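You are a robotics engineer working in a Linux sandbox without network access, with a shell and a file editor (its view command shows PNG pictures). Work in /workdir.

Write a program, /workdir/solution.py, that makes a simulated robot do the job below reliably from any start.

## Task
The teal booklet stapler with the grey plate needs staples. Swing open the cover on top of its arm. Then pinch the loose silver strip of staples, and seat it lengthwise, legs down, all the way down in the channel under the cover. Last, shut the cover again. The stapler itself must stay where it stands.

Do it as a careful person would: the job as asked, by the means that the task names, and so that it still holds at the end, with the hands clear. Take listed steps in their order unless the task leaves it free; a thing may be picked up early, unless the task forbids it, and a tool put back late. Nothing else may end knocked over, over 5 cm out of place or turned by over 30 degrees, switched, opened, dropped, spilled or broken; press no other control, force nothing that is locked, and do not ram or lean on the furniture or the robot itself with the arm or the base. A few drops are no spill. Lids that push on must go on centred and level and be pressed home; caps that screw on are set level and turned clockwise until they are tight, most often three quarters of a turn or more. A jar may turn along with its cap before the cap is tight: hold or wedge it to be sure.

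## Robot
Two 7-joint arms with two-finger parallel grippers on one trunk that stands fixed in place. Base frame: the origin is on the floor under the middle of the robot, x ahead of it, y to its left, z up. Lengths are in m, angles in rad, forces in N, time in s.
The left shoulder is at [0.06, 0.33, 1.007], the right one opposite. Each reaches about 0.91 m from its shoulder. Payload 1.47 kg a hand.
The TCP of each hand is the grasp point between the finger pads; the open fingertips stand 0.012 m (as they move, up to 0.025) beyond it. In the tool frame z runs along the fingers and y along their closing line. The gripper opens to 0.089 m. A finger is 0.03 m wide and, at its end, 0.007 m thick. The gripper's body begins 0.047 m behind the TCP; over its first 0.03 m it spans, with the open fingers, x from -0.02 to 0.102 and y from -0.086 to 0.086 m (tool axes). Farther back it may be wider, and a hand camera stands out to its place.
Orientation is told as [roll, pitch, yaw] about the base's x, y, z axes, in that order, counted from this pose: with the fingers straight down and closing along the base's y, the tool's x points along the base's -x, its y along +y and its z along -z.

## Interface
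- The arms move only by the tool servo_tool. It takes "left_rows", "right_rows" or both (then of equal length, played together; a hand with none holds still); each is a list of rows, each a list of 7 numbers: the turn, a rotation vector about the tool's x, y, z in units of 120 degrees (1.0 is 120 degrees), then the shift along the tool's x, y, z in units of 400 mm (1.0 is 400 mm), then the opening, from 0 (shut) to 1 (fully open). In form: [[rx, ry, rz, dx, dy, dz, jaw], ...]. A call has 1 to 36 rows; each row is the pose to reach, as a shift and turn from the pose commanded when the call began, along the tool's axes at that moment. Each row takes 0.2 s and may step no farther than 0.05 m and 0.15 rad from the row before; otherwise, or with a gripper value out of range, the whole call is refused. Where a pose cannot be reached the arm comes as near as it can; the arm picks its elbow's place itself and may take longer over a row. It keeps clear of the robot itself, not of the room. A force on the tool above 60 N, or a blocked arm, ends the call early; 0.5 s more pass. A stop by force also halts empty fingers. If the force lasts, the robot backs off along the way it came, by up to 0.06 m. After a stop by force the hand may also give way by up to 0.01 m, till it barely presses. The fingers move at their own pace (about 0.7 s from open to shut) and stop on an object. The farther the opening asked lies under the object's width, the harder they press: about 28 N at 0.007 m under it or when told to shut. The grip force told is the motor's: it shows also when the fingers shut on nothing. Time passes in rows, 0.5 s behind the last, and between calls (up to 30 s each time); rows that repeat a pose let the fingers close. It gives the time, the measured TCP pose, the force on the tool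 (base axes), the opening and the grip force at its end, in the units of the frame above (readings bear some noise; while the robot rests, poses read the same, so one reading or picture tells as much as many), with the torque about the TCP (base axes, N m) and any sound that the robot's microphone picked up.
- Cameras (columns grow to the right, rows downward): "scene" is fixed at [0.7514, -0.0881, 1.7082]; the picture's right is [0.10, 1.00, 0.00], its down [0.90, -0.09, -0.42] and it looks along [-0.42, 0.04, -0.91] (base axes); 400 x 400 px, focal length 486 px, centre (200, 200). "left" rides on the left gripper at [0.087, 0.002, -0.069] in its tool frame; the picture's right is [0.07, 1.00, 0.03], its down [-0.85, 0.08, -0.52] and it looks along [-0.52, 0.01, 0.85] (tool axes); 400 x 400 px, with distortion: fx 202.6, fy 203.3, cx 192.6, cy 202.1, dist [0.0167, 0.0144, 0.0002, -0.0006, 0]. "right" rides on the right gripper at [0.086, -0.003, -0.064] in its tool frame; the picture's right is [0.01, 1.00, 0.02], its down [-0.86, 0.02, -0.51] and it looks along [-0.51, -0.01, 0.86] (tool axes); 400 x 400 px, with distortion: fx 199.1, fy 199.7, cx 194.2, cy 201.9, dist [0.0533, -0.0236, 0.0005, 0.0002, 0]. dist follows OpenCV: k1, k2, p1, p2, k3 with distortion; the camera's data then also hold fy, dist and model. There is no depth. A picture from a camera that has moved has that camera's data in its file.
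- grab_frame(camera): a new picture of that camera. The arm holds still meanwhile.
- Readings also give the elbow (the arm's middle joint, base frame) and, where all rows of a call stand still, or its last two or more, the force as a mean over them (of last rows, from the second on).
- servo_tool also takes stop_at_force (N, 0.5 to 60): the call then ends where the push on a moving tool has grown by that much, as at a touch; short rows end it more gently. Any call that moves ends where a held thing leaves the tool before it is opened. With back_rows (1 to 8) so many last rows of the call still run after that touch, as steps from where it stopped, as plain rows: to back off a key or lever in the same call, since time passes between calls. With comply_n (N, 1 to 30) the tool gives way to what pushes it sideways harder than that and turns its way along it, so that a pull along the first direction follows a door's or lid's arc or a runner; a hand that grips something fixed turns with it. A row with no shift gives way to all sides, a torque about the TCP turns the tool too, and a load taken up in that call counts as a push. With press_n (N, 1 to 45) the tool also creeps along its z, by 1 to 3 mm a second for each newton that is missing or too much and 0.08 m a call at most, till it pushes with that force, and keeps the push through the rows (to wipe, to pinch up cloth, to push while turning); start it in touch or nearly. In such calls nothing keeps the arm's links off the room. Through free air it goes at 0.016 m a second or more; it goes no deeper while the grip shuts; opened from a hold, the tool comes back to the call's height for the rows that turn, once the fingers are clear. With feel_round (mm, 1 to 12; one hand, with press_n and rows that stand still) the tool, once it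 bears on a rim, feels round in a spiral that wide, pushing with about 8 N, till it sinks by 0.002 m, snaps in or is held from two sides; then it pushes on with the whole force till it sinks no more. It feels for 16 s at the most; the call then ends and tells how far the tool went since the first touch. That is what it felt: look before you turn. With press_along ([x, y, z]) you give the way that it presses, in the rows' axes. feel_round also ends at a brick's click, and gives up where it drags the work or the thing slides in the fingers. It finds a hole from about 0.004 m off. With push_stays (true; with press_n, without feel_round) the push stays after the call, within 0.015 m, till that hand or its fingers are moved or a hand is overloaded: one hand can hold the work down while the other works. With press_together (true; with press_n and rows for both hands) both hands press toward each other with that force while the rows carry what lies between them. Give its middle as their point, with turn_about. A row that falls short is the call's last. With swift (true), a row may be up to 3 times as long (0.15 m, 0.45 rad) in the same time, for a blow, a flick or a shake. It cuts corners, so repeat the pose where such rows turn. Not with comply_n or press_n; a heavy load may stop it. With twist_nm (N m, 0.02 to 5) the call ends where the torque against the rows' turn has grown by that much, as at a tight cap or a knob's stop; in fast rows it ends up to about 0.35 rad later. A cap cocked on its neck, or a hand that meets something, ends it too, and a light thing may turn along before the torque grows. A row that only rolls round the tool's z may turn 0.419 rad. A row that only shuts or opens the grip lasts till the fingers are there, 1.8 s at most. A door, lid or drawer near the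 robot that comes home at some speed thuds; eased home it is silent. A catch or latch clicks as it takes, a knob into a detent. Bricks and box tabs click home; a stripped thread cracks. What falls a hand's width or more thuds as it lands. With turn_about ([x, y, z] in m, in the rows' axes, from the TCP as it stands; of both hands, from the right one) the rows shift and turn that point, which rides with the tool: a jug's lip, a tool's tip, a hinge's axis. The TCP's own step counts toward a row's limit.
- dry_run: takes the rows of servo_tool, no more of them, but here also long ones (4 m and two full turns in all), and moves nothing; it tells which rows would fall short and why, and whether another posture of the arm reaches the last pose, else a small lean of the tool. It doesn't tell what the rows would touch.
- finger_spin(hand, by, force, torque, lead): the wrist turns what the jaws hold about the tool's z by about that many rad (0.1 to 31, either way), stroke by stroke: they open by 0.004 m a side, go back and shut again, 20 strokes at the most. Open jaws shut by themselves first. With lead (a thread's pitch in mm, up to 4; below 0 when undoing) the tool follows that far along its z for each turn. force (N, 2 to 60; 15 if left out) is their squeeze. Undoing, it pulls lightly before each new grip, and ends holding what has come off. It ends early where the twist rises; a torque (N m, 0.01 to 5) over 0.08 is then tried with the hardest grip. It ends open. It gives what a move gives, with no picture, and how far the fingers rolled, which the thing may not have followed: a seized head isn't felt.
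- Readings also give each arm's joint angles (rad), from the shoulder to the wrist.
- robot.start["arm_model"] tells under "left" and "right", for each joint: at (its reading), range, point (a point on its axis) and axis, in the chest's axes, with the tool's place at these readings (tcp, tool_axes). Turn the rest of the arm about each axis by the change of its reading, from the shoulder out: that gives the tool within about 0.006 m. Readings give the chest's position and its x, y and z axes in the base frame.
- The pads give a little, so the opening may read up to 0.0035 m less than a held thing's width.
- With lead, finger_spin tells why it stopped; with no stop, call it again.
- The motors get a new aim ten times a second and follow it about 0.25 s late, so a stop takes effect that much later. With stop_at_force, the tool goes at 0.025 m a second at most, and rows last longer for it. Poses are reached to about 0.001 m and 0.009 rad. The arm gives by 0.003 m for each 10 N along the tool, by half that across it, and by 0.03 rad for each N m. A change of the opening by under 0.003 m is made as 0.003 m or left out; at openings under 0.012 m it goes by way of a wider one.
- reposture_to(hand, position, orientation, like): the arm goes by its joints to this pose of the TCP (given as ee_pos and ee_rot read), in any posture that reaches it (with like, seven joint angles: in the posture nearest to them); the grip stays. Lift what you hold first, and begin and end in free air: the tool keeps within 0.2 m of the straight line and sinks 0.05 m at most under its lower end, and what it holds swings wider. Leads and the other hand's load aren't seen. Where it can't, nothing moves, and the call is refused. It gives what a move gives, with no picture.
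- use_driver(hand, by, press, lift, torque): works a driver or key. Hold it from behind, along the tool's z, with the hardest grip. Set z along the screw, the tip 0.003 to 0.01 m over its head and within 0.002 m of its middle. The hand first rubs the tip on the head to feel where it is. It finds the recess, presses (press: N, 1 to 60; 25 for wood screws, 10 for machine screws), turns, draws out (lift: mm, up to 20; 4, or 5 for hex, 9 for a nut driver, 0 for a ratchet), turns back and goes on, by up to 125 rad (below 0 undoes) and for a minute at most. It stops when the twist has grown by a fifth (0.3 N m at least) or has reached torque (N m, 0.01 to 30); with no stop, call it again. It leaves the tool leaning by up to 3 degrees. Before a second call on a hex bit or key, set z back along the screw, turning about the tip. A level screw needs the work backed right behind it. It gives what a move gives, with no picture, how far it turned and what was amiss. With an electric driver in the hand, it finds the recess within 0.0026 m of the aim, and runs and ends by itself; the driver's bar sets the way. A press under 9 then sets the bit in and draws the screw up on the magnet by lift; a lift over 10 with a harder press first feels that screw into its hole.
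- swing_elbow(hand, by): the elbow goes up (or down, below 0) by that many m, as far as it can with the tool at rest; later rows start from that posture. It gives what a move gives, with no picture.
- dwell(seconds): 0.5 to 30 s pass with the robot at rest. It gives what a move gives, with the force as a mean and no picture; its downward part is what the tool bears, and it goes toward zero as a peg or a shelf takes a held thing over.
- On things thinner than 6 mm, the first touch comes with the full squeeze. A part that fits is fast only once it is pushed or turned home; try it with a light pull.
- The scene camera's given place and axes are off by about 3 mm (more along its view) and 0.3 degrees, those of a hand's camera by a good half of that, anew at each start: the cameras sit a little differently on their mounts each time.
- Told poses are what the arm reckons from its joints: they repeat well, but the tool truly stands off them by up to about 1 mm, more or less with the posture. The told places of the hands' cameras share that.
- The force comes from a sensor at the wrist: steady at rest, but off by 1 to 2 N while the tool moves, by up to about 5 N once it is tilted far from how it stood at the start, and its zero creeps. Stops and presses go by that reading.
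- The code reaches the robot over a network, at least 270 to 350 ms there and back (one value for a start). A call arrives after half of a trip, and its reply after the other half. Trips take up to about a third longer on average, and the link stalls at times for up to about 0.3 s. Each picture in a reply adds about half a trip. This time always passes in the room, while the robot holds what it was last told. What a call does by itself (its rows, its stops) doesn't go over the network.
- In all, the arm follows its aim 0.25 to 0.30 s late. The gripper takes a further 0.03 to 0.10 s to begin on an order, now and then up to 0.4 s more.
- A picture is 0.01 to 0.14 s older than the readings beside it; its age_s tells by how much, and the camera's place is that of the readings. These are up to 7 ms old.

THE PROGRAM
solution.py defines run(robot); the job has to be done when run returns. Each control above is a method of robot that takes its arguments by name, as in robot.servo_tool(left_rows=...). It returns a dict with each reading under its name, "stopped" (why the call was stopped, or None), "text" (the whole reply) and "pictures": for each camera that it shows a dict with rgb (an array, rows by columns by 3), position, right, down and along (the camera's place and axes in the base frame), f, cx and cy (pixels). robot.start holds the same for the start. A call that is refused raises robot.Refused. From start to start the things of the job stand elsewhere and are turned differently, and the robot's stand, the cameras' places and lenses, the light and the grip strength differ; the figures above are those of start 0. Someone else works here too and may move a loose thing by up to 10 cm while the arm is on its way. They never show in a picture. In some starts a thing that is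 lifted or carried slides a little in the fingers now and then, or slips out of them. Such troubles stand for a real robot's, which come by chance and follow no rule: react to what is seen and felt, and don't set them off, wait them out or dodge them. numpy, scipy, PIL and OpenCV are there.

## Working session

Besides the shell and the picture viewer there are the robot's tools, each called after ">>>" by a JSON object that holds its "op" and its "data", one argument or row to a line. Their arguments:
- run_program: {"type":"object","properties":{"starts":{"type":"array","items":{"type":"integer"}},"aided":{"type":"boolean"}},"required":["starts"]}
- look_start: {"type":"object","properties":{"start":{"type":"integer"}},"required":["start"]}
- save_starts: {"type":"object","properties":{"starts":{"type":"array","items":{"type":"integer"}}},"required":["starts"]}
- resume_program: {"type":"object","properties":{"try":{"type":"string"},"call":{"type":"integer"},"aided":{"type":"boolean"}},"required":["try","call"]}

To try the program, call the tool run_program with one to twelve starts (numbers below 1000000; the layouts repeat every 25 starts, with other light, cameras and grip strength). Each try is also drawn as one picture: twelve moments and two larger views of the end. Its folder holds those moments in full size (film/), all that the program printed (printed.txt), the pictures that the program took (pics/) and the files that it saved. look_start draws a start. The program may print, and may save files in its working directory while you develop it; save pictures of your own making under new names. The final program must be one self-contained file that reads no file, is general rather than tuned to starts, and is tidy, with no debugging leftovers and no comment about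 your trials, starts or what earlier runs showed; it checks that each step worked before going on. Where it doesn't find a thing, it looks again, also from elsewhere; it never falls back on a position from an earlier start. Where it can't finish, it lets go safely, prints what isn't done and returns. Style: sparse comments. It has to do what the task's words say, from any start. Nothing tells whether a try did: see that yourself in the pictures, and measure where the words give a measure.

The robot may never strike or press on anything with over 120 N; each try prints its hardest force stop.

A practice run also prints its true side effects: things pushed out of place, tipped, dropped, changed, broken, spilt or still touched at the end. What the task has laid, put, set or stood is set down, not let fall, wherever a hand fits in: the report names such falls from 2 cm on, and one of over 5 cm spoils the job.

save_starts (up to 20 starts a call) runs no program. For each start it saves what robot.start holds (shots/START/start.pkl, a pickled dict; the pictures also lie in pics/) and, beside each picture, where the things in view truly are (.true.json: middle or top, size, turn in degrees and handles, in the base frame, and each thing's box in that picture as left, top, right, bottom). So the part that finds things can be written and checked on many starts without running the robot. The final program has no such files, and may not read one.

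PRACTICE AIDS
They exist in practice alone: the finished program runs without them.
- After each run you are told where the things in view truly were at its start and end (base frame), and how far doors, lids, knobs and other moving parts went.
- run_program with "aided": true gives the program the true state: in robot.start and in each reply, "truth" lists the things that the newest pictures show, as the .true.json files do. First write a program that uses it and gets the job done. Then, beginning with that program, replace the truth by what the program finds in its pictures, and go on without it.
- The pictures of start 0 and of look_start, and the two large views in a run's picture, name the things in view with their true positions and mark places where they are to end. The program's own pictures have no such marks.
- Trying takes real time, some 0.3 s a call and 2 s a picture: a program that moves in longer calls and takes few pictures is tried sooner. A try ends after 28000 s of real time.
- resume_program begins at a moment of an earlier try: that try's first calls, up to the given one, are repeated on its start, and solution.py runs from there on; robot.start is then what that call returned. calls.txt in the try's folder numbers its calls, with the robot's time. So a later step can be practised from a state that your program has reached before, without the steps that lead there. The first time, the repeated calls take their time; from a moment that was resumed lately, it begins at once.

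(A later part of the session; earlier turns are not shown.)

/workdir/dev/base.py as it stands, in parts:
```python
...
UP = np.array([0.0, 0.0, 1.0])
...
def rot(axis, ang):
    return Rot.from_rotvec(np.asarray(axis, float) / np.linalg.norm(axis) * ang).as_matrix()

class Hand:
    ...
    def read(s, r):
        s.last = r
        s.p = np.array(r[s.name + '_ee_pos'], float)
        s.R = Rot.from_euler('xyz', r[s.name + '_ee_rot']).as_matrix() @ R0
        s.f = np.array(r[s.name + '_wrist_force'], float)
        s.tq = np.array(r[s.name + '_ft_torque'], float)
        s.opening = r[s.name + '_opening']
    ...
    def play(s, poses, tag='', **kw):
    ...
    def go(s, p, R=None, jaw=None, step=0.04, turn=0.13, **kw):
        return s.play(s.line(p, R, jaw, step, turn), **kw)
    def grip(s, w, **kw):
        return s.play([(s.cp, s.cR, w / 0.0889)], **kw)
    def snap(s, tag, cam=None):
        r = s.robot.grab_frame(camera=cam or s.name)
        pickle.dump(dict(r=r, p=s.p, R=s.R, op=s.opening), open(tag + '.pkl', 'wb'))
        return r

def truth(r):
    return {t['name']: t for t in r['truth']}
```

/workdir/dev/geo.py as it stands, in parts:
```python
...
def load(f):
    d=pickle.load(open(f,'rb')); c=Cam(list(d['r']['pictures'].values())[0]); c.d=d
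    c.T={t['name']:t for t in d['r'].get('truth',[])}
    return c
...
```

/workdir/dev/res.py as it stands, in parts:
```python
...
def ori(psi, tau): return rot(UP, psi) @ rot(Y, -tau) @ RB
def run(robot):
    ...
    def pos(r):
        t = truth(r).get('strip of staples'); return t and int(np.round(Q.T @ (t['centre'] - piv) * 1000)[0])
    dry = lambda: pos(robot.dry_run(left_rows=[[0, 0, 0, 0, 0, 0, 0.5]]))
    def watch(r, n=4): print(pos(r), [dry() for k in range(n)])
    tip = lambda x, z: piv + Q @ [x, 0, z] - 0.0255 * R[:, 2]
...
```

View /workdir/dev/m.png

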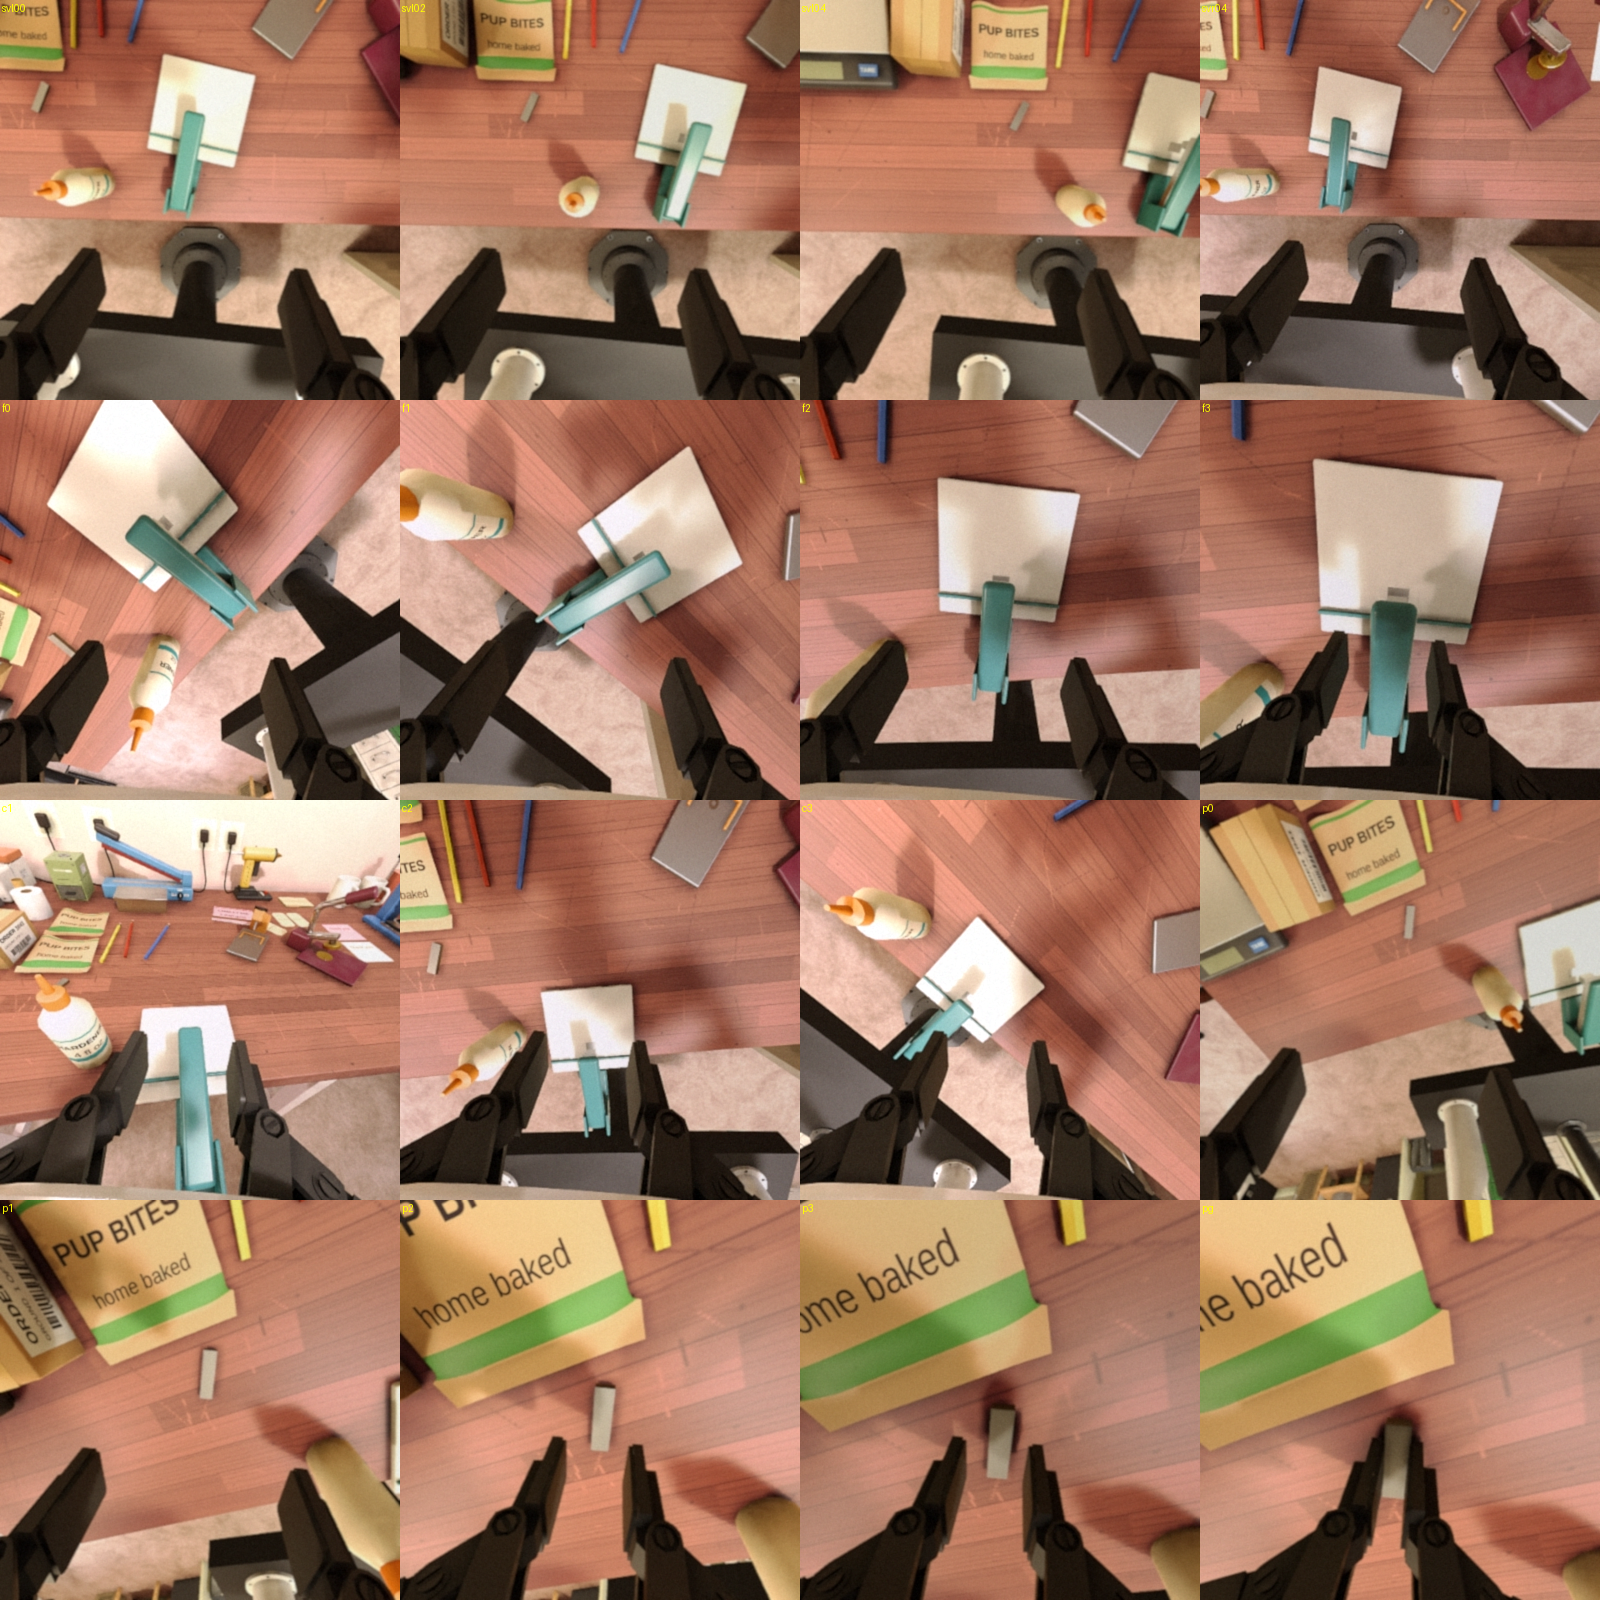

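```bash
cd /workdir && python3 - <<'E'
import pickle,glob
from PIL import Image,ImageDraw
fs=sorted(glob.glob('runs/020_*/a.pkl')+glob.glob('runs/033_*/a.pkl'))
im=Image.new('RGB',(1600,1040))
for i,f in enumerate(fs):
    d=pickle.load(open(f,'rb'))
    a=Image.fromarray(list(d['r']['pictures'].values())[0]['rgb'][:260]); ImageDraw.Draw(a).text((2,2),f,fill=(255,255,0))
    im.paste(a,((i%4)*400,(i//4)*260))
im.save('dev/m.png')
E
```

```text
(no output)
```

View /workdir/dev/m.png

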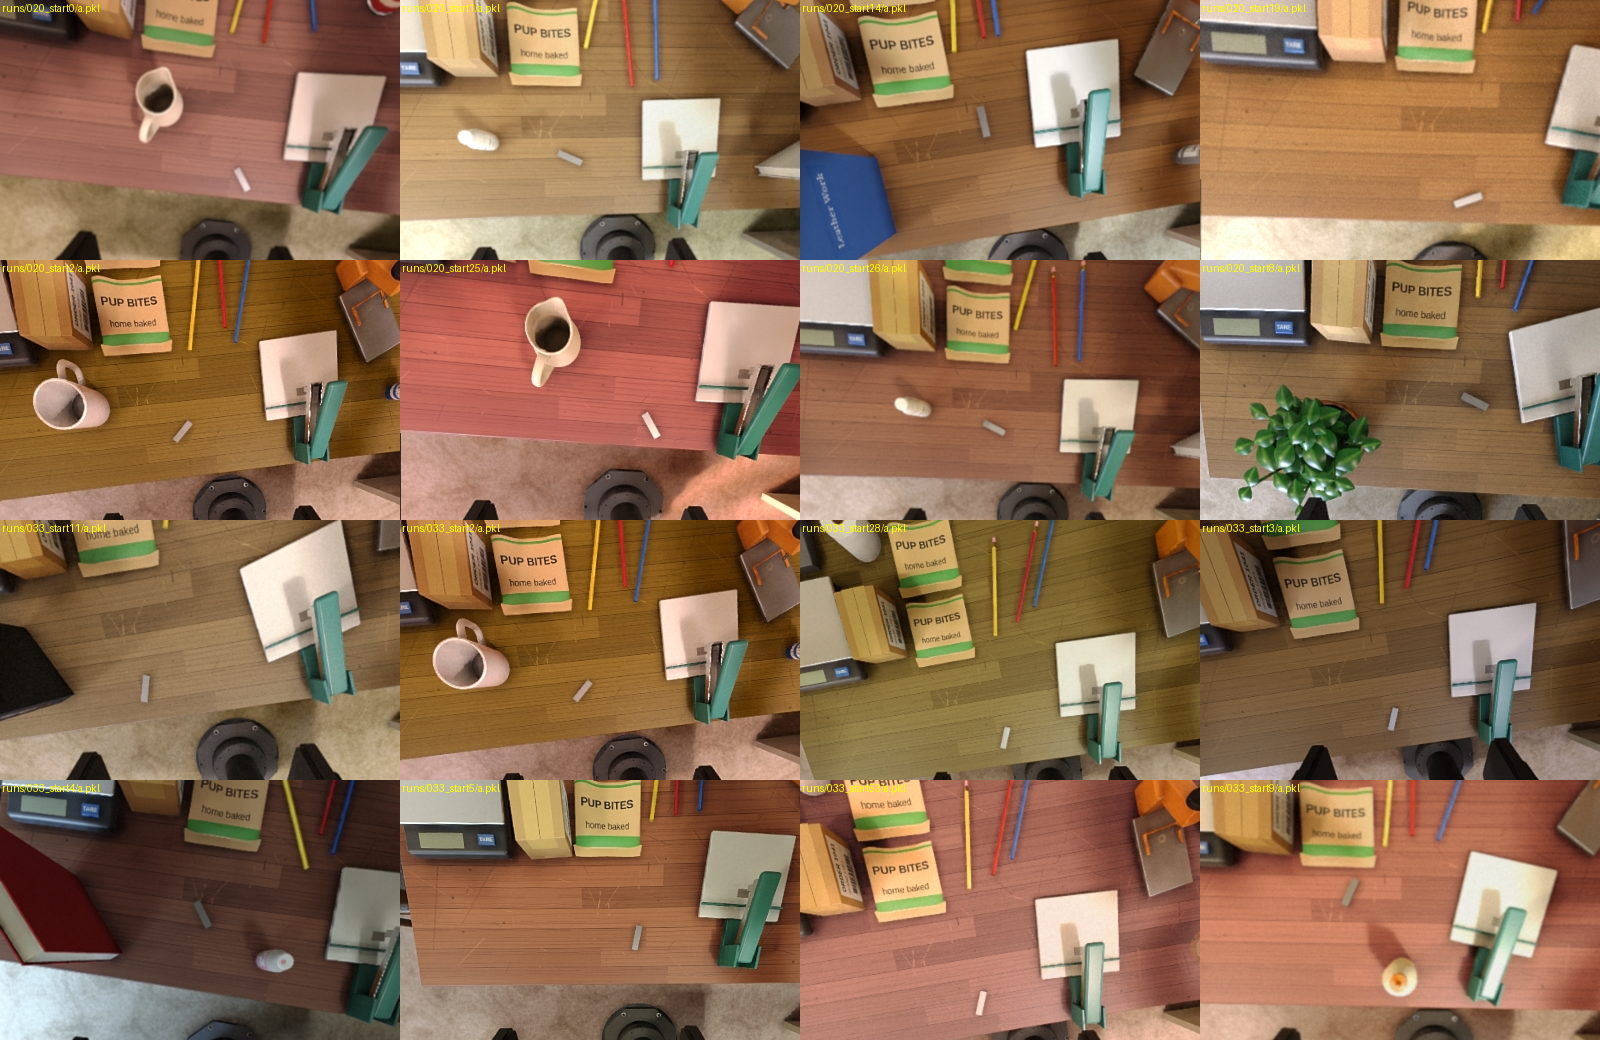

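```bash
cd /workdir && for r in 036_start3 037_start3 038_start3 039_start3 040_start28 041_start3; do echo "=== $r"; sed -n '/return H.play(\[(\*at(x), H.jaw)/,$p' runs/$r/solution.py | tail -n +2 | cut -c1-260; echo ---; cut -c1-700 runs/$r/printed.txt | head -20; done
```

```text
=== 036_start3
    L.go(tip(0.11, 0.01), R)
    R = rot(Q[:, 2], D(90)) @ R
    L.go(tip(0.11, 0.002), R)
    L.go(tip(0.11, -0.02), step=0.001, stop_at_force=2); L.snap('d')
    p = L.cp.copy(); X = Q[:, 0]
    L.grip(0.036); L.go(p - 0.01 * Q[:, 2], step=0.001, stop_at_force=2); p0 = L.cp.copy()
    for dz in (0.0015, 0.0035):
        p = p0 + dz * Q[:, 2]
        for mode, t in (('up', 0), ('up', 3), ('down', 0), ('down', 10)):
            res = []
            for k in range(4):
                L.go(p + (0.0 if mode == 'up' else 0.024) * X, step=0.004); L.go(p + 0.012 * X, step=0.004)
                if t: robot.dwell(seconds=t)
                a = dry(); b = pos(L.go(p, step=0.004 if k < 2 else 0.012)); res.append((a, b, pos(robot.dwell(seconds=2))))
                if res[-1][2] > a - 5: L.go(p - 0.02 * X, step=0.004)
            print(dz, mode, t, res)
    for k in range(8):
        L.go(p + 0.012 * X, step=0.004); a = dry(); L.go(p, step=0.004)
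        if dry() > a - 3: break
    watch(L.go(L.cp + 0.03 * UP), 2)
    L.go(piv + S @ [0.14, 0.16, 0.1], ori(yaw - D(60), D(25))); watch(L.snap('e'), 1)
    H.go(at(a0, 0.04)[0] + 0.1 * UP, at(a0)[1], jaw=0.55); H.go(*at(a0, 0.04)); H.go(*at(a0)); watch(H.grip(0.029), 2)
    watch(swing(a0, D(60)), 1); watch(swing(D(60), D(20)), 1); watch(H.grip(0.05), 1)
---
0.0015 up 0 [(110, 110, 110), (110, 110, 110), (110, 110, 110), (110, 99, 99)]
0.0015 up 3 [(110, 110, 110), (110, 110, 110), (110, 99, 99), (110, 98, 98)]
0.0015 down 0 [(123, 102, 99), (111, 98, 98), (110, 99, 98), (123, 100, 99)]
0.0015 down 10 [(110, 98, 99), (111, 98, 98), (123, 106, 99), (122, 105, 99)]
0.0035 up 0 [(103, 95, 96), (108, 96, 96), (107, 95, 95), (108, 95, 95)]
0.0035 up 3 [(107, 107, 107), (108, 95, 95), (108, 95, 96), (107, 95, 95)]
0.0035 down 0 [(108, 95, 95), (107, 96, 96), (107, 96, 96), (108, 95, 95)]
0.0035 down 10 [(108, 95, 96), (107, 95, 95), (107, 107, 107), (107, 96, 96)]
51 [37, 37]
37 [37]
37 [37, 37]
sw60.0 [2.  1.1 2.5] 37 [37]
sw20.0 [-0.7  0.  -1.6] 38 [38]
38 [38]
=== 037_start3
    L.go(tip(0.11, 0.01), R)
    R = rot(Q[:, 2], D(90)) @ R
    L.go(tip(0.11, 0.002), R)
    L.go(tip(0.11, -0.02), step=0.001, stop_at_force=2); L.snap('d')
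    p = L.cp.copy(); X = Q[:, 0]
    L.grip(0.036); L.go(p - 0.01 * Q[:, 2], step=0.001, stop_at_force=2); p0 = L.cp.copy()
    p = p0 + 0.0012 * Q[:, 2]
    for k in range(8):
        L.go(p + 0.012 * X, step=0.004); a = dry(); L.go(p, step=0.004)
        if dry() > a - 3: break
    watch(L.go(L.cp + 0.03 * UP), 2)
    L.go(piv + S @ [0.14, 0.16, 0.1], ori(yaw - D(60), D(25))); watch(L.snap('e'), 1)
    RH = rot(S[:, 0], -D(22)) @ ori(yaw + D(15), 0)
    q = piv + S @ [0.17, 0.05, -0.037] - 0.0257 * RH[:, 2]
    L.go(q + S @ [0, 0.06, 0.1], RH, jaw=0); L.go(q + 0.015 * UP)
    watch(L.go(q - 0.015 * UP, step=0.002, stop_at_force=3), 1); watch(L.go(L.cp - 0.012 * UP, step=0.002, tag='hold'), 1)
    H.go(at(a0, 0.04)[0] + 0.1 * UP, at(a0)[1], jaw=0.55); H.go(*at(a0, 0.04)); H.go(*at(a0)); watch(H.grip(0.029), 2)
    watch(swing(a0, D(60)), 1); watch(swing(D(60), D(20)), 1); watch(H.grip(0.05), 1)
---
111 [111, 111]
111 [111]
40 [40]
hold [163.3  48.6 -66.9] [-1.   1.3 15.9] 0.0 40 [40]
40 [40, 40]
sw60.0 [ 0.9 -2.2 -0.4] 40 [40]
sw20.0 [-1.8 -3.   0. ] 41 [41]
41 [41]
=== 038_start3
    L.go(tip(0.11, 0.01), R)
    R = rot(Q[:, 2], D(90)) @ R
    L.go(tip(0.11, 0.002), R)
    L.go(tip(0.11, -0.02), step=0.001, stop_at_force=2); L.snap('d')
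    p = L.cp.copy(); X = Q[:, 0]
    L.grip(0.036); L.go(p - 0.01 * Q[:, 2], step=0.001, stop_at_force=2); p0 = L.cp.copy()
    p = p0 + 0.0012 * Q[:, 2]
    for k in range(8):
        L.go(p + 0.012 * X, step=0.004); a = dry(); L.go(p, step=0.004)
        if dry() > a - 3: break
    watch(L.go(L.cp + 0.03 * UP), 2)
    L.go(piv + S @ [0.14, 0.16, 0.1], ori(yaw - D(60), D(25))); watch(L.snap('e'), 1)
    RH = ori(yaw, D(20))
    push = lambda a: piv + S @ rot(Y, -a - inc) @ [0.135, 0, 0.007] - RH @ [0.015, 0, 0.0257]
    H.go(push(a0 + D(15)) + 0.1 * UP, RH, jaw=0); H.go(push(a0 + D(15))); H.go(push(a0 + D(5)))
    for k in range(12):
        r = H.go(push(a0 + D(4 - k)), step=0.0004); print(truth(r)['stapler cover']['now'], pos(r), end='; ')
    for k in range(6):
        r = H.go(push(a0 + D(-18 - 10 * k)), step=0.002); print(truth(r)['stapler cover']['now'], pos(r), end='; ')
---
111 [111, 111]
111 [111]
94.8 111; 94.8 111; 94.8 111; 94.8 111; 94.4 97; 93.7 43; 92.5 43; 91.4 43; 90.4 43; 89.5 43; 88.6 43; 87.7 43; 76.5 43; 67.0 43; 57.0 43; 46.9 43; 37.2 43; 27.2 43; 
=== 039_start3
    L.go(tip(0.105, 0.01), R)
    R = rot(Q[:, 2], D(90)) @ R
    L.go(tip(0.105, 0.002), R)
    L.go(tip(0.105, -0.02), step=0.001, stop_at_force=2); L.snap('d')
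    L.grip(0.036); L.go(L.cp - 0.01 * Q[:, 2], step=0.001, stop_at_force=2); p0 = L.cp.copy()
    ap = piv + S @ [0.013, 0, -0.013]
    for dl in (0, 0.5, 1, 2, 3, 5, 7, 2, 0):
        G = rot(S[:, 1], D(dl))
        r = L.go(ap + G @ (p0 - ap) - (0.006 + 0.0008 * dl if dl else 0.002) * Q[:, 2], G @ R, step=0.001, tag='at')
        print(truth(r).get('stapler arm', {}).get('now'), end=' ')
        for k in range(3):
            L.grip(0.0145); r = L.grip(0.05); print([pos(r), dry(), dry(), pos(robot.dwell(seconds=3))], end=' ')
        print()
---
at [105.8  -0.1  -7.9] [-0.9  1.4  4. ] 0.036 -0.0 [87, 87, 87, 87] [87, 87, 87, 87] [87, 87, 87, 87] 
at [106.8  -0.6  -9.9] [0.  0.6 7.7] 0.0499 -0.0 [89, 89, 89, 89] [89, 89, 89, 89] [89, 89, 89, 89] 
at [107.7  -1.3 -11. ] [0.9 0.3 7.7] 0.0504 -0.0 [91, 91, 91, 91] [91, 91, 91, 91] [91, 91, 91, 91] 
at [110.4  -1.5 -11.1] [ 2.1 -0.2 10.8] 0.0508 -0.0 [95, 96, 96, 96] [95, 95, 96, 96] [95, 95, 96, 96] 
at [113.9  -1.6 -10.6] [ 4.4  1.3 13.6] 0.0512 0.4 [98, 98, 98, 98] [98, 98, 98, 98] [98, 98, 98, 98] 
at [108.   -0.7 -23.8] [ 1.4 -0.3  3.8] 0.0524 -0.0 [112, 112, 112, 112] [118, 118, 118, None] [125, 125, 125, 125] 
at [110.3  -2.1 -24.9] [ 3.1 -1.1  6.8] 0.0504 -0.0 [120, 120, 120, 120] [None, 125, 125, 125] [None, 129, 129, 129] 
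at [106.3  -0.2 -17.9] [1.3 0.3 2.2] 0.0516 -0.0 [121, None, 121, 121] [126, 126, 126, 126] [None, None, None, None] 
at [106.1  -0.   -9.5] [1.1 0.9 1.8] 0.0512 -0.0 [None, None, None, None] [130, 130, 130, 130] [130, 130, 130, 130] 
=== 040_start28
    L.jaw = 1
    L.go(L.cp + 0.03 * UP)
    L.go(piv + S @ [0.14, 0.16, 0.1], ori(yaw - D(60), D(25))); watch(L.snap('e'), 1)
    H.go(at(a0, 0.04)[0] + 0.1 * UP, at(a0)[1], jaw=0.55); H.go(*at(a0, 0.04)); H.go(*at(a0)); watch(H.grip(0.029), 2)
    a = a0
    for b in (30, 10, 6, 4, 2, 0, -2):
        r = swing(a, D(b)); a = D(b); print(truth(r)['stapler cover']['now'], 'click' in r['text'], end=' '); watch(r, 12)
    watch(H.grip(0.05), 12); watch(H.go(*at(0, 0.04)), 12)
---
99 [99]
99 [99, 99]
sw30.0 [-2.2 -0.5  0.6] 29.7 False 99 [99, 99, 99, 99, 99, 99, 99, 99, 99, 99, 99, 99]
sw10.0 [-1.9 -0.4  0.6] 9.7 False 99 [99, 99, 99, 99, 99, 99, 99, 99, 99, 99, 99, 99]
sw6.0 [-1.7 -0.7  0.4] 6.2 False 99 [99, 99, 99, 99, 99, 99, 99, 99, 99, 99, 99, 100]
sw4.0 [-2.3 -1.   0. ] 4.3 False 100 [100, 100, 100, 100, 100, 100, 100, 100, 100, 100, 100, 100]
sw2.0 [-2.9 -1.7  0.9] 2.4 False 100 [100, 100, 100, 100, 100, 100, 100, 100, 100, 100, 100, 100]
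sw0.0 [-5.2 -1.9  3.7] 1.7 False 100 [100, 100, 100, 100, 100, 100, 100, 100, 100, 100, 100, 100]
sw-2.0 [-4.1 -3.5  5.6] -0.0 True 100 [100, 100, 100, 100, 100, 100, 100, 100, 100, 100, 100, 100]
100 [57966, 57966, 57966, 57966, 57966, 57966, 57966, 57966, 57966, 57966, 57966, 57966]
57966 [57966, 57966, 57966, 57966, 57966, 57966, 57966, 57966, 57966, 57966, 57966, 57966]
=== 041_start3
    import os
    rng = np.random.default_rng(int.from_bytes(os.urandom(4), 'big'))
    R = ori(yaw + rng.normal() * 0.005, inc)
    L.go(tip(0.113, -0.002), R)
    L.go(tip(0.113, -0.02), step=0.001, stop_at_force=2, tag='rim')
    z = (Q.T @ (L.p + 0.0255 * L.R[:, 2] - piv))[2]
    op = 0.026 / 0.0889
    def lean(x, z, t):
        G = ori(yaw, inc - D(t)); return piv + Q @ [x, 0, z] - G @ [0.015, 0, 0.0255], G
    r = L.play([(tip(0.095, z + 0.002), R, op), (*lean(0.065, z, 5), 0), (*lean(0.053, z - 0.0065, 10), 0), (*lean(0.053, z - 0.0065, 10), 0)], tag='rel')
    print(pos(r), truth(r)['stapler cover']['now'])
    if pos(r) > 70:
        L.go(*lean(0.08, z - 0.0065, 0), step=0.004)
        for k in range(8):
            a = pos(L.go(*lean(0.089, z - 0.0065, 0), step=0.004)); b = pos(L.go(*lean(0.077, z - 0.0065, 0), step=0.004)); print(a, b, end='; ')
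            if b > a - 3: break
        L.snap('k')
        watch(L.go(L.cp + 0.03 * UP), 2)
---
rim [113.6   0.8  -7.3] [0.4 0.4 0.5] 0.0127 rel [37.7 -1.4 -9.7] [-0.8  0.1  4.1] 0.0 34 95.0
```

```bash
cd /workdir && cat > dev/ex25.py <<'E'
    L.jaw = 1
    L.go(L.cp + 0.03 * UP)
    L.go(piv + S @ [0.14, 0.16, 0.1], ori(yaw - D(60), D(25))); watch(L.snap('e'), 1)
    RH = ori(yaw, D(20))
    push = lambda a: piv + S @ rot(Y, -a - inc) @ [0.135, 0, 0.007] - RH @ [0.015, 0, 0.0257]
    H.go(push(a0 + D(15)) + 0.1 * UP, RH, jaw=0); H.go(push(a0 + D(15))); H.go(push(a0 + D(5)))
    r = H.play([(push(a), RH, 0) for a in np.linspace(a0, D(12), 12)]); print(truth(r)['stapler cover']['now'], end=' '); watch(r, 6)
    for b in (8, 6, 5, 4, 3, 2, 1, 0, -1, -2):
        r = H.go(push(D(b)), step=0.002, tag='p%d' % b); print(truth(r)['stapler cover']['now'], truth(r).get('stapler arm', {}).get('now'), 'click' in r['text'], end=' '); watch(r, 6)
    watch(H.go(push(D(15))), 6)
E
cat dev/base.py dev/res.py dev/ex25.py > solution.py
```

```text
(no output)
```

>>> {"op": "resume_program", "data": {
  "try": "033_start28",
  "call": 77,
  "aided": true
}}

```text
start 28: the program crashed; ended at 168 s after 9 calls; force stops 0; side effects: the hand isn't clear of stapler cover; picture: runs/043_start28/film.png
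truly, at the start (base frame, m): stapler cover middle [0.502, 0.011, 0.869], turned to -0.0 degrees (shut 0.0, open 100.0); strip of staples middle [0.465, 0.22, 0.808], turned 164.0 degrees; stapler magazine top [0.511, 0.012, 0.852], turned 93.0 degrees; stapler arm middle [0.511, 0.012, 0.851], turned to -0.0 degrees (shut 0.0, open 11.0)
truly, at the end (base frame, m): stapler cover middle [0.496, 0.011, 0.885], turned to 12.1 degrees (shut 0.0, open 100.0); strip of staples middle [0.525, 0.014, 0.858], turned -180.0 degrees; stapler magazine top [0.511, 0.012, 0.852], turned 93.0 degrees; stapler arm middle [0.511, 0.012, 0.851], turned to -0.0 degrees (shut 0.0, open 11.0); booklet stapler middle [0.542, 0.013, 0.836], turned 93.0 degrees; treat pouch middle [0.716, 0.348, 0.809]; pencil middle [0.786, 0.223, 0.808], turned -3.0 degrees; tumbler middle [0.555, -0.251, 0.851], turned 178.0 degrees; pencil middle [0.806, 0.156, 0.808], turned -15.0 degrees; tag punch middle [0.763, -0.137, 0.83], turned -75.0 degrees; pencil middle [0.833, 0.119, 0.808], turned -15.0 degrees; small parcel middle [0.721, 0.478, 0.837], turned 6.0 degrees; treat pouch middle [0.86, 0.364, 0.809]; seal embosser middle [0.791, -0.284, 0.83], turned -55.0 degrees
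truly, parts that move: stapler cover turns from 0 (shut) to 100 (open) degrees: -0 at the start, -0 to 95.5 on the way, 12.1 at the end; stapler arm turns from 0 (shut) to 11 (open) degrees: -0 at the start, -0 to -0 on the way, -0 at the end
99 [99]
Traceback (most recent call last):
  File "solution.py", line 101, in run
    r = H.play([(push(a), RH, 0) for a in np.linspace(a0, D(12), 12)]); print(truth(r)['stapler cover']['now'], end=' '); watch(r, 6)
                                                                              ~~~~~~~~^^^^^^^^^^^^^^^^^
KeyError: 'stapler cover'
```

```bash
cd /workdir && sed -i "s/truth(r)\['stapler cover'\]\['now'\]/truth(r).get('stapler cover', {}).get('now')/g" dev/ex25.py && cat dev/base.py dev/res.py dev/ex25.py > solution.py
```

```text
(no output)
```

>>> {"op": "resume_program", "data": {
  "try": "033_start28",
  "call": 77,
  "aided": true
}}

```text
start 28: the program ran to its end; ended at 211 s after 92 calls; force stops 0; side effects: none; picture: runs/044_start28/film.png
truly, at the start (base frame, m): stapler cover middle [0.502, 0.011, 0.869], turned to -0.0 degrees (shut 0.0, open 100.0); strip of staples middle [0.465, 0.22, 0.808], turned 164.0 degrees; stapler magazine top [0.511, 0.012, 0.852], turned 93.0 degrees; stapler arm middle [0.511, 0.012, 0.851], turned to -0.0 degrees (shut 0.0, open 11.0)
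truly, at the end (base frame, m): stapler cover middle [0.501, 0.011, 0.869], turned to -0.0 degrees (shut 0.0, open 100.0); strip of staples middle [77.769, 27.05, -99.992], turned -180.0 degrees; stapler magazine top [0.511, 0.012, 0.852], turned 93.0 degrees; stapler arm middle [0.511, 0.012, 0.851], turned to -0.0 degrees (shut 0.0, open 11.0); booklet stapler middle [0.542, 0.013, 0.836], turned 93.0 degrees; treat pouch middle [0.716, 0.348, 0.809]; pencil middle [0.786, 0.223, 0.808], turned -3.0 degrees; tumbler middle [0.555, -0.251, 0.851], turned 178.0 degrees; pencil middle [0.806, 0.156, 0.808], turned -15.0 degrees; pencil middle [0.833, 0.119, 0.808], turned -15.0 degrees; tag punch middle [0.763, -0.137, 0.83], turned -75.0 degrees; small parcel middle [0.721, 0.478, 0.837], turned 6.0 degrees; treat pouch middle [0.86, 0.364, 0.809]; seal embosser middle [0.791, -0.284, 0.83], turned -55.0 degrees
truly, parts that move: stapler cover turns from 0 (shut) to 100 (open) degrees: -0 at the start, -0 to 95.5 on the way, -0 at the end; stapler arm turns from 0 (shut) to 11 (open) degrees: -0 at the start, -0 to -0 on the way, -0 at the end
99 [99]
None 99 [99, 99, 99, 99, 99, 99]
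p8 [ 1.3 -0.1 -1.1] None -0.0 False 99 [99, 99, 99, 99, 99, 99]
p6 [ 1.1  0.3 -1. ] None -0.0 False 99 [99, 99, 57966, 57966, 57966, 57966]
p5 [ 1.2  0.2 -0.9] None -0.0 False 57966 [57966, 57966, 57966, 57966, 57966, 57966]
p4 [ 1.2  0.3 -0.9] None -0.0 False 57966 [57966, 57966, 57966, 57966, 57966, 57966]
p3 [-0.5  0.   0.8] None -0.0 False 57966 [57966, 57966, 57966, 57966, 57966, 57966]
p2 [ 0.2 -0.3  3.6] None -0.0 False 57966 [57966, 57966, 57966, 57966, 57966, 57966]
p1 [-2.4 -1.7  4.9] None -0.0 False 57966 [57966, 57966, 57966, 57966, 57966, 57966]
p0 [-2.3 -1.8  5.2] None -0.0 True 57966 [57966, 57966, 57966, 57966, 57966, 57966]
p-1 [-5.  -3.8  9.7] None -0.0 False 57966 [57966, 57966, 57966, 57966, 57966, 57966]
p-2 [-6.4 -5.  13. ] None -0.0 False 57966 [57966, 57966, 57966, 57966, 57966, 57966]
57966 [57966, 57966, 57966, 57966, 57966, 57966]
```

```bash
cd /workdir && cat > dev/ex25.py <<'E'
    L.jaw = 1
    L.go(L.cp + 0.03 * UP)
    L.go(piv + S @ [0.14, 0.16, 0.1], ori(yaw - D(60), D(25))); watch(L.snap('e'), 1)
    RH = ori(yaw, D(20))
    push = lambda a: piv + S @ rot(Y, -a - inc) @ [0.135, 0, 0.007] - RH @ [0.015, 0, 0.0257]
    H.go(push(a0 + D(15)) + 0.1 * UP, RH, jaw=0); H.go(push(a0 + D(15))); H.go(push(a0 + D(5)))
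    r = H.play([(push(a), RH, 0) for a in np.linspace(a0, D(12), 12)]); watch(r, 2)
    for b in (-5,):
        r = H.go(push(D(b)), step=0.01, tag='p%d' % b); print(truth(r).get('stapler arm', {}).get('now'), 'click' in r['text'], end=' '); watch(r, 12)
    watch(H.go(push(D(15))), 6)
E
cat dev/base.py dev/res.py dev/ex25.py > solution.py
```

```text
(no output)
```

>>> {"op": "resume_program", "data": {
  "try": "033_start28",
  "call": 77,
  "aided": true
}}

```text
start 28: the program ran to its end; ended at 179 s after 31 calls; force stops 0; side effects: none; picture: runs/045_start28/film.png
truly, at the start (base frame, m): stapler cover middle [0.502, 0.011, 0.869], turned to -0.0 degrees (shut 0.0, open 100.0); strip of staples middle [0.465, 0.22, 0.808], turned 164.0 degrees; stapler magazine top [0.511, 0.012, 0.852], turned 93.0 degrees; stapler arm middle [0.511, 0.012, 0.851], turned to -0.0 degrees (shut 0.0, open 11.0)
truly, at the end (base frame, m): stapler cover middle [0.502, 0.011, 0.869], turned to -0.0 degrees (shut 0.0, open 100.0); strip of staples middle [77.769, 27.05, -99.992], turned -180.0 degrees; stapler magazine top [0.511, 0.012, 0.852], turned 93.0 degrees; stapler arm middle [0.511, 0.012, 0.851], turned to -0.0 degrees (shut 0.0, open 11.0); booklet stapler middle [0.542, 0.013, 0.836], turned 93.0 degrees; treat pouch middle [0.716, 0.348, 0.809]; pencil middle [0.786, 0.223, 0.808], turned -3.0 degrees; tumbler middle [0.555, -0.251, 0.851], turned 178.0 degrees; pencil middle [0.806, 0.156, 0.808], turned -15.0 degrees; pencil middle [0.833, 0.119, 0.808], turned -15.0 degrees; tag punch middle [0.763, -0.137, 0.83], turned -75.0 degrees; small parcel middle [0.721, 0.478, 0.837], turned 6.0 degrees; treat pouch middle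 [0.86, 0.364, 0.809]; seal embosser middle [0.791, -0.284, 0.83], turned -55.0 degrees
truly, parts that move: stapler cover turns from 0 (shut) to 100 (open) degrees: -0 at the start, -0 to 95.5 on the way, -0 at the end; stapler arm turns from 0 (shut) to 11 (open) degrees: -0 at the start, -0 to 2.3 on the way, -0 at the end
99 [99]
99 [99, 99]
p-5 [-11.9  -7.6  18.2] 2.2 True 99 [99, 99, 99, 99, 99, 99, 99, 99, 99, 99, 99, 99]
98 [98, 57966, 57966, 57966, 57966, 57966]
```

```bash
cd /workdir && for r in runs/033_*; do echo "== $r"; cut -c1-300 $r/printed.txt; done; for r in 021_start25 023_start3 024_start3 025_start25 026_start25 027_start3 028_start25 029_start25 030_start3 031_start10 032_start16 034_start3 035_start3; do echo "=== $r"; cut -c1-250 runs/$r/printed.txt | head -7; done
```

```text
== runs/033_start11
hold [-4.7  2.9  8.8] catch [-1.0, -4.4, -3.5, -5.4, -2.2] hinge [1.8 2.7 5.7]
cross [[108, 89, 112, 112], [106, 98, 112, 112], [107, 99, 111, 112]]
108 102 [102, 102, 102, 102, 102] 102
== runs/033_start2
hold [-1.6  0.4  7.7] catch [] hinge [1.9 0.6 2.2]
cross [[107, 88, 110, 110], [97, 96, 110, 110], [99, 99, 109, 109]]
109 89 [68, 29, 29, 29, 29] 29
== runs/033_start28
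hold [-6.2  2.2 11.8] catch [-5.2, -7.4, -2.0] hinge [ 3.5 -1.9  4. ]
cross [[109, 106, 112, 112], [108, 107, 112, 112], [108, 105, 112, 112]]
105 99 [99, 99, 99, 99, 99] 99
== runs/033_start3
hold [-2.9  1.2 10.6] catch [-3.4, -5.4, 0.2] hinge [1.4 2.1 2.4]
cross [[98, 88, 110, 98], [98, 88, 110, 110], [98, 88, 110, 110]]
109 83 [72, 58, 47, 35, 30] 30
== runs/033_start4
hold [-1.7  0.9  7.4] catch [-6.0, -9.6, -12.6, 1.0] hinge [-3.9  0.   2.5]
moved 0.012
cross [[108, 108, 107, 99], [107, 107, 108, 108], [108, 108, 108, 108]]
107 107 [107, 107, 107, 107, 107] 107
== runs/033_start5
hold [-0.5  0.4 -0.6] catch [-3.9, -8.0, -10.0, -10.0, -10.5, -11.4, -12.9, -13.3, -14.0, -14.4, -14.8, -15.6, -16.2, 2.8] hinge [-1.5 -1.  10.2]
moved 0.012
cross [[108, 88, 111, 111], [98, 88, 111, 111], [99, 88, 111, 111]]
107 75 [64, 57, 49, 41, 34] 29
== runs/033_start53
hold [-4.9  2.4 10.8] catch [-1.5, -3.3, -8.8, 0.2] hinge [ 0.5 -1.5  5.5]
cross [[108, 107, 111, 111], [107, 106, 112, 112], [107, 107, 112, 112]]
108 102 [102, 102, 102, 102, 102] 102
== runs/033_start9
hold [-3.   2.   9.5] catch [-2.1, -9.2, -8.9, -11.6, -13.0, -15.4, -16.5, -17.8, -19.2, -20.2, -7.2] hinge [ 8.8  0.1 -2.7]
cross [[108, 106, 112, 112], [104, 104, 112, 112], [108, 108, 112, 112]]
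110 106 [106, 106, 106, 106, 106] 106
=== 021_start25
zero [-0.32 -0.19 -0.04] rub [-2.1  -0.05  3.87] rub [1.06 0.09 2.85] rub [-1.81 -0.06  3.81] rub [0.93 0.19 3.18] 
110 [110, 110, 110, 110, 110, 110]
=== 023_start3
rim 203.2 [112.2   1.1  -7.3] [0.1 0.5 0.7] 0.0127 rel 204.8 [ 86.5  -0.4 -13.9] [ 0.3 -0.   0.3] 0.0 29
lift 206.8 [87.2 -0.2 -8.5] [0.1 0.1 0.2] 0.0 29 [29, 29, 29, 29, 29]
=== 024_start3
rim 203.0 [112.2   0.9  -7.2] [0.1 0.  0.5] 0.0127 rel 204.7 [ 87.4  -0.6 -12. ] [ 0.2 -0.4  2.7] 0.0 50
lift 206.7 [86.8 -0.3 -8.5] [ 0.2 -0.   0.1] 0.0 29 [29, 29, 29, 29, 29]
=== 025_start25
Traceback (most recent call last):
  File "solution.py", line 83, in run
    c = T['stapler cover']; piv = np.array(c['pivot']); yaw = D(T['stapler magazine']['yaw'] - 90)
=== 026_start25
Traceback (most recent call last):
  File "solution.py", line 83, in run
    c = T['stapler cover']; piv = np.array(c['pivot']); yaw = D(T['stapler magazine']['yaw'] - 90)
=== 027_start3
zero [ 0.09 -0.11 -0.02] rub [-1.7   0.23  4.3 ] rub [1.86 0.34 3.71] rub [-1.82 -0.56  4.43] rub [1.92 0.34 4.01] 
44 [44, 44, 44, 44, 44, 44]
=== 028_start25
rim 64.1 [112.6  -0.3  -7.6] [-0.4 -0.5  0.4] 0.0127 rel 65.9 [89.6 -0.5 -7.7] [0.4 1.1 7.4] 0.0127 89
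lift 68.0 [87.5 -0.1 -7.8] [0.7 0.4 1.8] 0.0127 87 [87, 87, 87, 87, 87]
=== 029_start25
rim 63.4 [111.8  -0.5  -7.5] [-0.5 -0.3  0.2] 0.0127 rel 65.1 [89.4 -0.6 -7.8] [0.  1.1 6.9] 0.0127 89
lift 67.2 [87.8 -0.1 -7.8] [ 0.5 -0.7  1.2] 0.0127 89 [88, 88, 88, 88, 88]
=== 030_start3
above [ 0.11  0.19 -0.02] 100 [100, 100]
91 [91, 91]
109 []
109 []
pressing [-0.81 -0.02  3.72] 101 [101, 101]
93 [93, 92]
108 []
=== 031_start10
15 0.14 0.045 0 [21, 21, 21, 21, 21, 21, 21, 21]
15 0.14 0.045 90 [21, 21, 21, 21, 21, 21, 21, 21]
15 0.17 0.04 0 [21, 21, 21, 21, 21, 21, 21, 21]
15 0.17 0.04 90 [21, 21, 21, 21, 21, 21, 21, 21]
15 0.17 0.06 0 [21, 21, 21, 21, 21, 21, 21, 21]
15 0.17 0.06 90 [21, 21, 21, 21, 21, 21, 21, 21]
15 0.2 0.03 0 [228, 227, 224, 21, 21, 21, 21, 21]
=== 032_start16
[-0.0001 -0.0522 -0.0003] stopped in row 34 (left hand): the force on the tool changed by as much as was asked (hand on the other arm); the commanded pose now lies on the row's line, as far along as the tool got
=== 034_start3
0.001 [(78, 43, 43), (43, 43, 43), (43, 43, 43), (43, 43, 43), (43, 43, 43)]
0.004 [(43, 43, 43), (43, 43, 43), (43, 43, 43), (43, 43, 43), (43, 43, 43)]
0.012 [(43, 43, 43), (43, 43, 43), (43, 43, 43), (43, 43, 43), (43, 43, 43)]
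43 [43, 43]
43 [43]
40 [40, 40]
sw60.0 [ 0.4 -0.3  0.8] 40 [40]
=== 035_start3
rim [110.3   0.7  -7.7] [0.2 0.3 0.9] 0.036 0.001 [(94, 103, 103), (94, 103, 103), (94, 103, 104), (94, 103, 103), (94, 104, 104)]
0.004 [(94, 103, 103), (94, 103, 103), (94, 103, 103), (94, 103, 104), (94, 103, 103)]
0.012 [(94, 103, 103), (94, 103, 103), (95, 103, 104), (94, 104, 104), (94, 103, 103)]
60 [45, 45]
45 [45]
40 [40, 40]
sw60.0 [0.9 0.4 1. ] 40 [40]
```

```bash
cd /workdir && cat > dev/ex26.py <<'E'
    ap = piv + S @ [0.013, 0, -0.013]
    R = ori(yaw, inc - D(4))
    L.go(tip(0.113, -0.002), R)
    L.go(tip(0.113, -0.02), step=0.001, stop_at_force=2, tag='rim'); p0 = L.cp.copy()
    for k in range(12):
        r = L.go(L.cp - 0.003 * (S @ rot(Y, -D(9)) @ UP), step=0.003, tag='dn'); arm = truth(r).get('stapler arm', {}).get('now'); print(arm, pos(r))
        if arm and arm > 4: break
    watch(L.grip(0.017, tag='rel'), 6)
    watch(L.go(L.cp + 0.045 * UP, step=0.05), 6)
E
cat dev/base.py dev/res.py dev/ex26.py > solution.py
```

```text
(no output)
```

>>> {"op": "resume_program", "data": {
  "try": "033_start3",
  "call": 39,
  "aided": true
}}

```text
start 3: the program ran to its end; ended at 104 s after 28 calls; force stops 0; side effects: none; picture: runs/046_start3/film.png
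truly, at the start (base frame, m): stapler cover middle [0.502, 0.011, 0.869], turned to -0.0 degrees (shut 0.0, open 100.0); strip of staples middle [0.465, 0.22, 0.808], turned 164.0 degrees; stapler magazine top [0.511, 0.012, 0.852], turned 93.0 degrees; stapler arm middle [0.511, 0.012, 0.851], turned to -0.0 degrees (shut 0.0, open 11.0); tumbler middle [0.555, -0.251, 0.851], turned 178.0 degrees
truly, at the end (base frame, m): stapler cover middle [0.409, 0.004, 0.928], turned to 95.3 degrees (shut 0.0, open 100.0); strip of staples middle [0.467, 0.01, 0.845], turned -178.0 degrees; stapler arm middle [0.518, 0.01, 0.851], turned to -0.0 degrees (shut 0.0, open 11.0); booklet stapler middle [0.549, 0.011, 0.836], turned 93.0 degrees; tumbler middle [0.555, -0.251, 0.851], turned 178.0 degrees; tag punch middle [0.763, -0.137, 0.83], turned -75.0 degrees; pencil middle [0.806, 0.156, 0.808], turned -15.0 degrees; pencil middle [0.833, 0.119, 0.808], turned -15.0 degrees; pencil middle [0.786, 0.223, 0.808], turned -3.0 degrees; treat pouch middle [0.716, 0.348, 0.809]
truly, parts that move: stapler cover turns from 0 (shut) to 100 (open) degrees: -0 at the start, -0 to 95.3 on the way, 95.3 at the end; stapler arm turns from 0 (shut) to 11 (open) degrees: -0 at the start, -0 to 4.5 on the way, -0 at the end
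rim [112.8   0.2  -6.2] [ 0.2 -0.1  0.4] 0.0127 dn [114.4  -0.8  -6.7] [0.2 0.3 3.8] 0.0127 -0.0 114
dn [114.5  -1.   -6.9] [-1.6  1.   8.8] 0.0127 -0.0 115
dn [115.6  -1.6  -7.3] [-0.6  0.8 10.9] 0.0127 -0.0 116
dn [116.8  -1.8  -8.2] [-0.9  1.7 14.4] 0.0127 0.2 117
dn [117.9  -2.   -9.8] [-0.3  2.4 16.1] 0.0127 0.8 119
dn [117.7  -1.9 -11.3] [-0.3  3.3 18.4] 0.0127 1.6 118
dn [117.8  -2.1 -13.1] [-1.   3.9 21.3] 0.0127 2.4 118
dn [118.3  -2.4 -14. ] [-0.3  4.  23.5] 0.0127 2.8 119
dn [119.7  -3.  -15. ] [ 0.9  3.2 24.9] 0.0127 3.1 121
dn [119.8  -3.3 -16.2] [ 0.7  3.6 27.8] 0.0127 3.8 120
dn [120.9  -3.9 -17.9] [ 0.5  4.6 30.8] 0.0127 4.5 121
rel [123.6  -5.7  -9.9] [0.1 0.6 0.3] 0.0175 124 [124, 124, 124, 124, 124, 124]
62 [40, 40, 40, 40, 40, 40]
```

```bash
cd /workdir && python3 - <<'E'
s=open('dev/res.py').read()
s=s.replace("""        t = truth(r).get('strip of staples'); return t and int(np.round(Q.T @ (t['centre'] - piv) * 1000)[0])""",
"""        U = truth(r); t = U.get('strip of staples'); o = np.array(U['stapler cover']['pivot']) if 'stapler cover' in U else np.array(U['stapler arm']['pivot']) - S @ [0.013, 0, -0.013] if 'stapler arm' in U else piv
        return t and '%.0f/%.0f/%.0f' % tuple(Q.T @ (t['centre'] - o) * 1000)""")
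s=s.replace("print(pos(r), [dry() for k in range(n)])","print(pos(r), *[dry() for k in range(n)])")
open('dev/res.py','w').write(s)
E
cat > dev/ex26.py <<'E'
    ap = piv + S @ [0.013, 0, -0.013]
    R = ori(yaw, inc - D(4))
    L.go(tip(0.111, -0.002), R)
    L.go(tip(0.111, -0.02), step=0.001, stop_at_force=2, tag='rim'); p0 = L.cp.copy()
    r = L.go(L.cp - 0.03 * UP + 0.003 * S[:, 1] - 0.002 * S[:, 0], step=0.006, tag='dn'); print(truth(r).get('stapler arm', {}).get('now'), pos(r))
    r = L.play([(L.cp + 0.0001 * k * UP, R, 0.017 / 0.0889) for k in range(1, 6)], tag='rel'); print(truth(r).get('stapler arm', {}).get('now'), r['text'][-200:]); watch(r, 4)
    L.snap('k')
    watch(L.go(p0 + 0.004 * UP, step=0.05, tag='up'), 6)
    watch(L.go(p0 + 0.02 * UP, step=0.004, tag='up'), 3)
E
cat dev/base.py dev/res.py dev/ex26.py > solution.py
```

```text
(no output)
```

>>> {"op": "resume_program", "data": {
  "try": "033_start3",
  "call": 39,
  "aided": true
}}

```text
start 3: the program ran to its end; ended at 90 s after 21 calls; force stops 0; side effects: none; picture: runs/047_start3/film.png
truly, at the start (base frame, m): stapler cover middle [0.502, 0.011, 0.869], turned to -0.0 degrees (shut 0.0, open 100.0); strip of staples middle [0.465, 0.22, 0.808], turned 164.0 degrees; stapler magazine top [0.511, 0.012, 0.852], turned 93.0 degrees; stapler arm middle [0.511, 0.012, 0.851], turned to -0.0 degrees (shut 0.0, open 11.0); tumbler middle [0.555, -0.251, 0.851], turned 178.0 degrees
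truly, at the end (base frame, m): stapler cover middle [0.401, 0.009, 0.928], turned to 95.3 degrees (shut 0.0, open 100.0); strip of staples middle [0.459, 0.009, 0.845], turned -178.0 degrees; stapler magazine top [0.51, 0.013, 0.852], turned 92.0 degrees; stapler arm middle [0.51, 0.013, 0.851], turned to -0.0 degrees (shut 0.0, open 11.0); booklet stapler middle [0.541, 0.015, 0.836], turned 92.0 degrees; tumbler middle [0.555, -0.251, 0.851], turned 178.0 degrees; tag punch middle [0.763, -0.137, 0.83], turned -75.0 degrees; pencil middle [0.806, 0.156, 0.808], turned -15.0 degrees; pencil middle [0.833, 0.119, 0.808], turned -15.0 degrees; pencil middle [0.786, 0.223, 0.808], turned -3.0 degrees; treat pouch middle [0.716, 0.348, 0.809]
truly, parts that move: stapler cover turns from 0 (shut) to 100 (open) degrees: -0 at the start, -0 to 95.3 on the way, 95.3 at the end; stapler arm turns from 0 (shut) to 11 (open) degrees: -0 at the start, -0 to 3.5 on the way, -0 at the end
rim [111.7   0.7  -6.3] [0.3 0.1 0.3] 0.0127 dn [113.3  -1.5 -15. ] [ 4.   1.5 27.4] 0.0127 3.5 112/0/-14
rel [115.3  -2.3 -14.7] [ 6.5 -0.5 25.9] 0.0161 3.1 -0.03, -0.4699, 1.254]
left joints allow a turn about the tool's z of: [4.363, -2.967]
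chest position: [-0.0003, -0.0001, 1.0068]
chest axes: [[1.0, 0.0, 0.0004], [0.0, 1.0, 0.0], [-0.0004, 0.0, 1.0]]
112/0/-13 112/0/-13 112/0/-13 112/0/-13 112/0/-13
up [109.6   1.5  -6.9] [-1.7  0.5 -6.7] 0.0149 112/-1/-6 112/-1/-6 98/-3/-15 50/-3/-15 33/-3/-15 33/-3/-15 33/-3/-15
up [112.8   0.3   0.2] [-0.1  0.   0.1] 0.0168 33/-3/-15 33/-3/-15 33/-3/-15 33/-3/-15
```

```bash
cd /workdir && cat > dev/ex26.py <<'E'
    R = ori(yaw, inc - D(2))
    L.go(tip(0.113, -0.002), R)
    L.go(tip(0.113, -0.02), step=0.001, stop_at_force=2, tag='rim'); p0 = L.cp.copy()
    dn = -0.03 * UP + 0.003 * S[:, 1]; j = 0.017 / 0.0889
    r = L.play([(p0, R, j), (p0 + dn, R, j)], tag='rel'); print(truth(r).get('stapler arm', {}).get('now'), r['time']); watch(r, 4)
    L.snap('k')
    watch(L.go(p0 + 0.015 * UP, step=0.05, tag='up'), 6)
E
cat dev/base.py dev/res.py dev/ex26.py > solution.py
```

```text
(no output)
```

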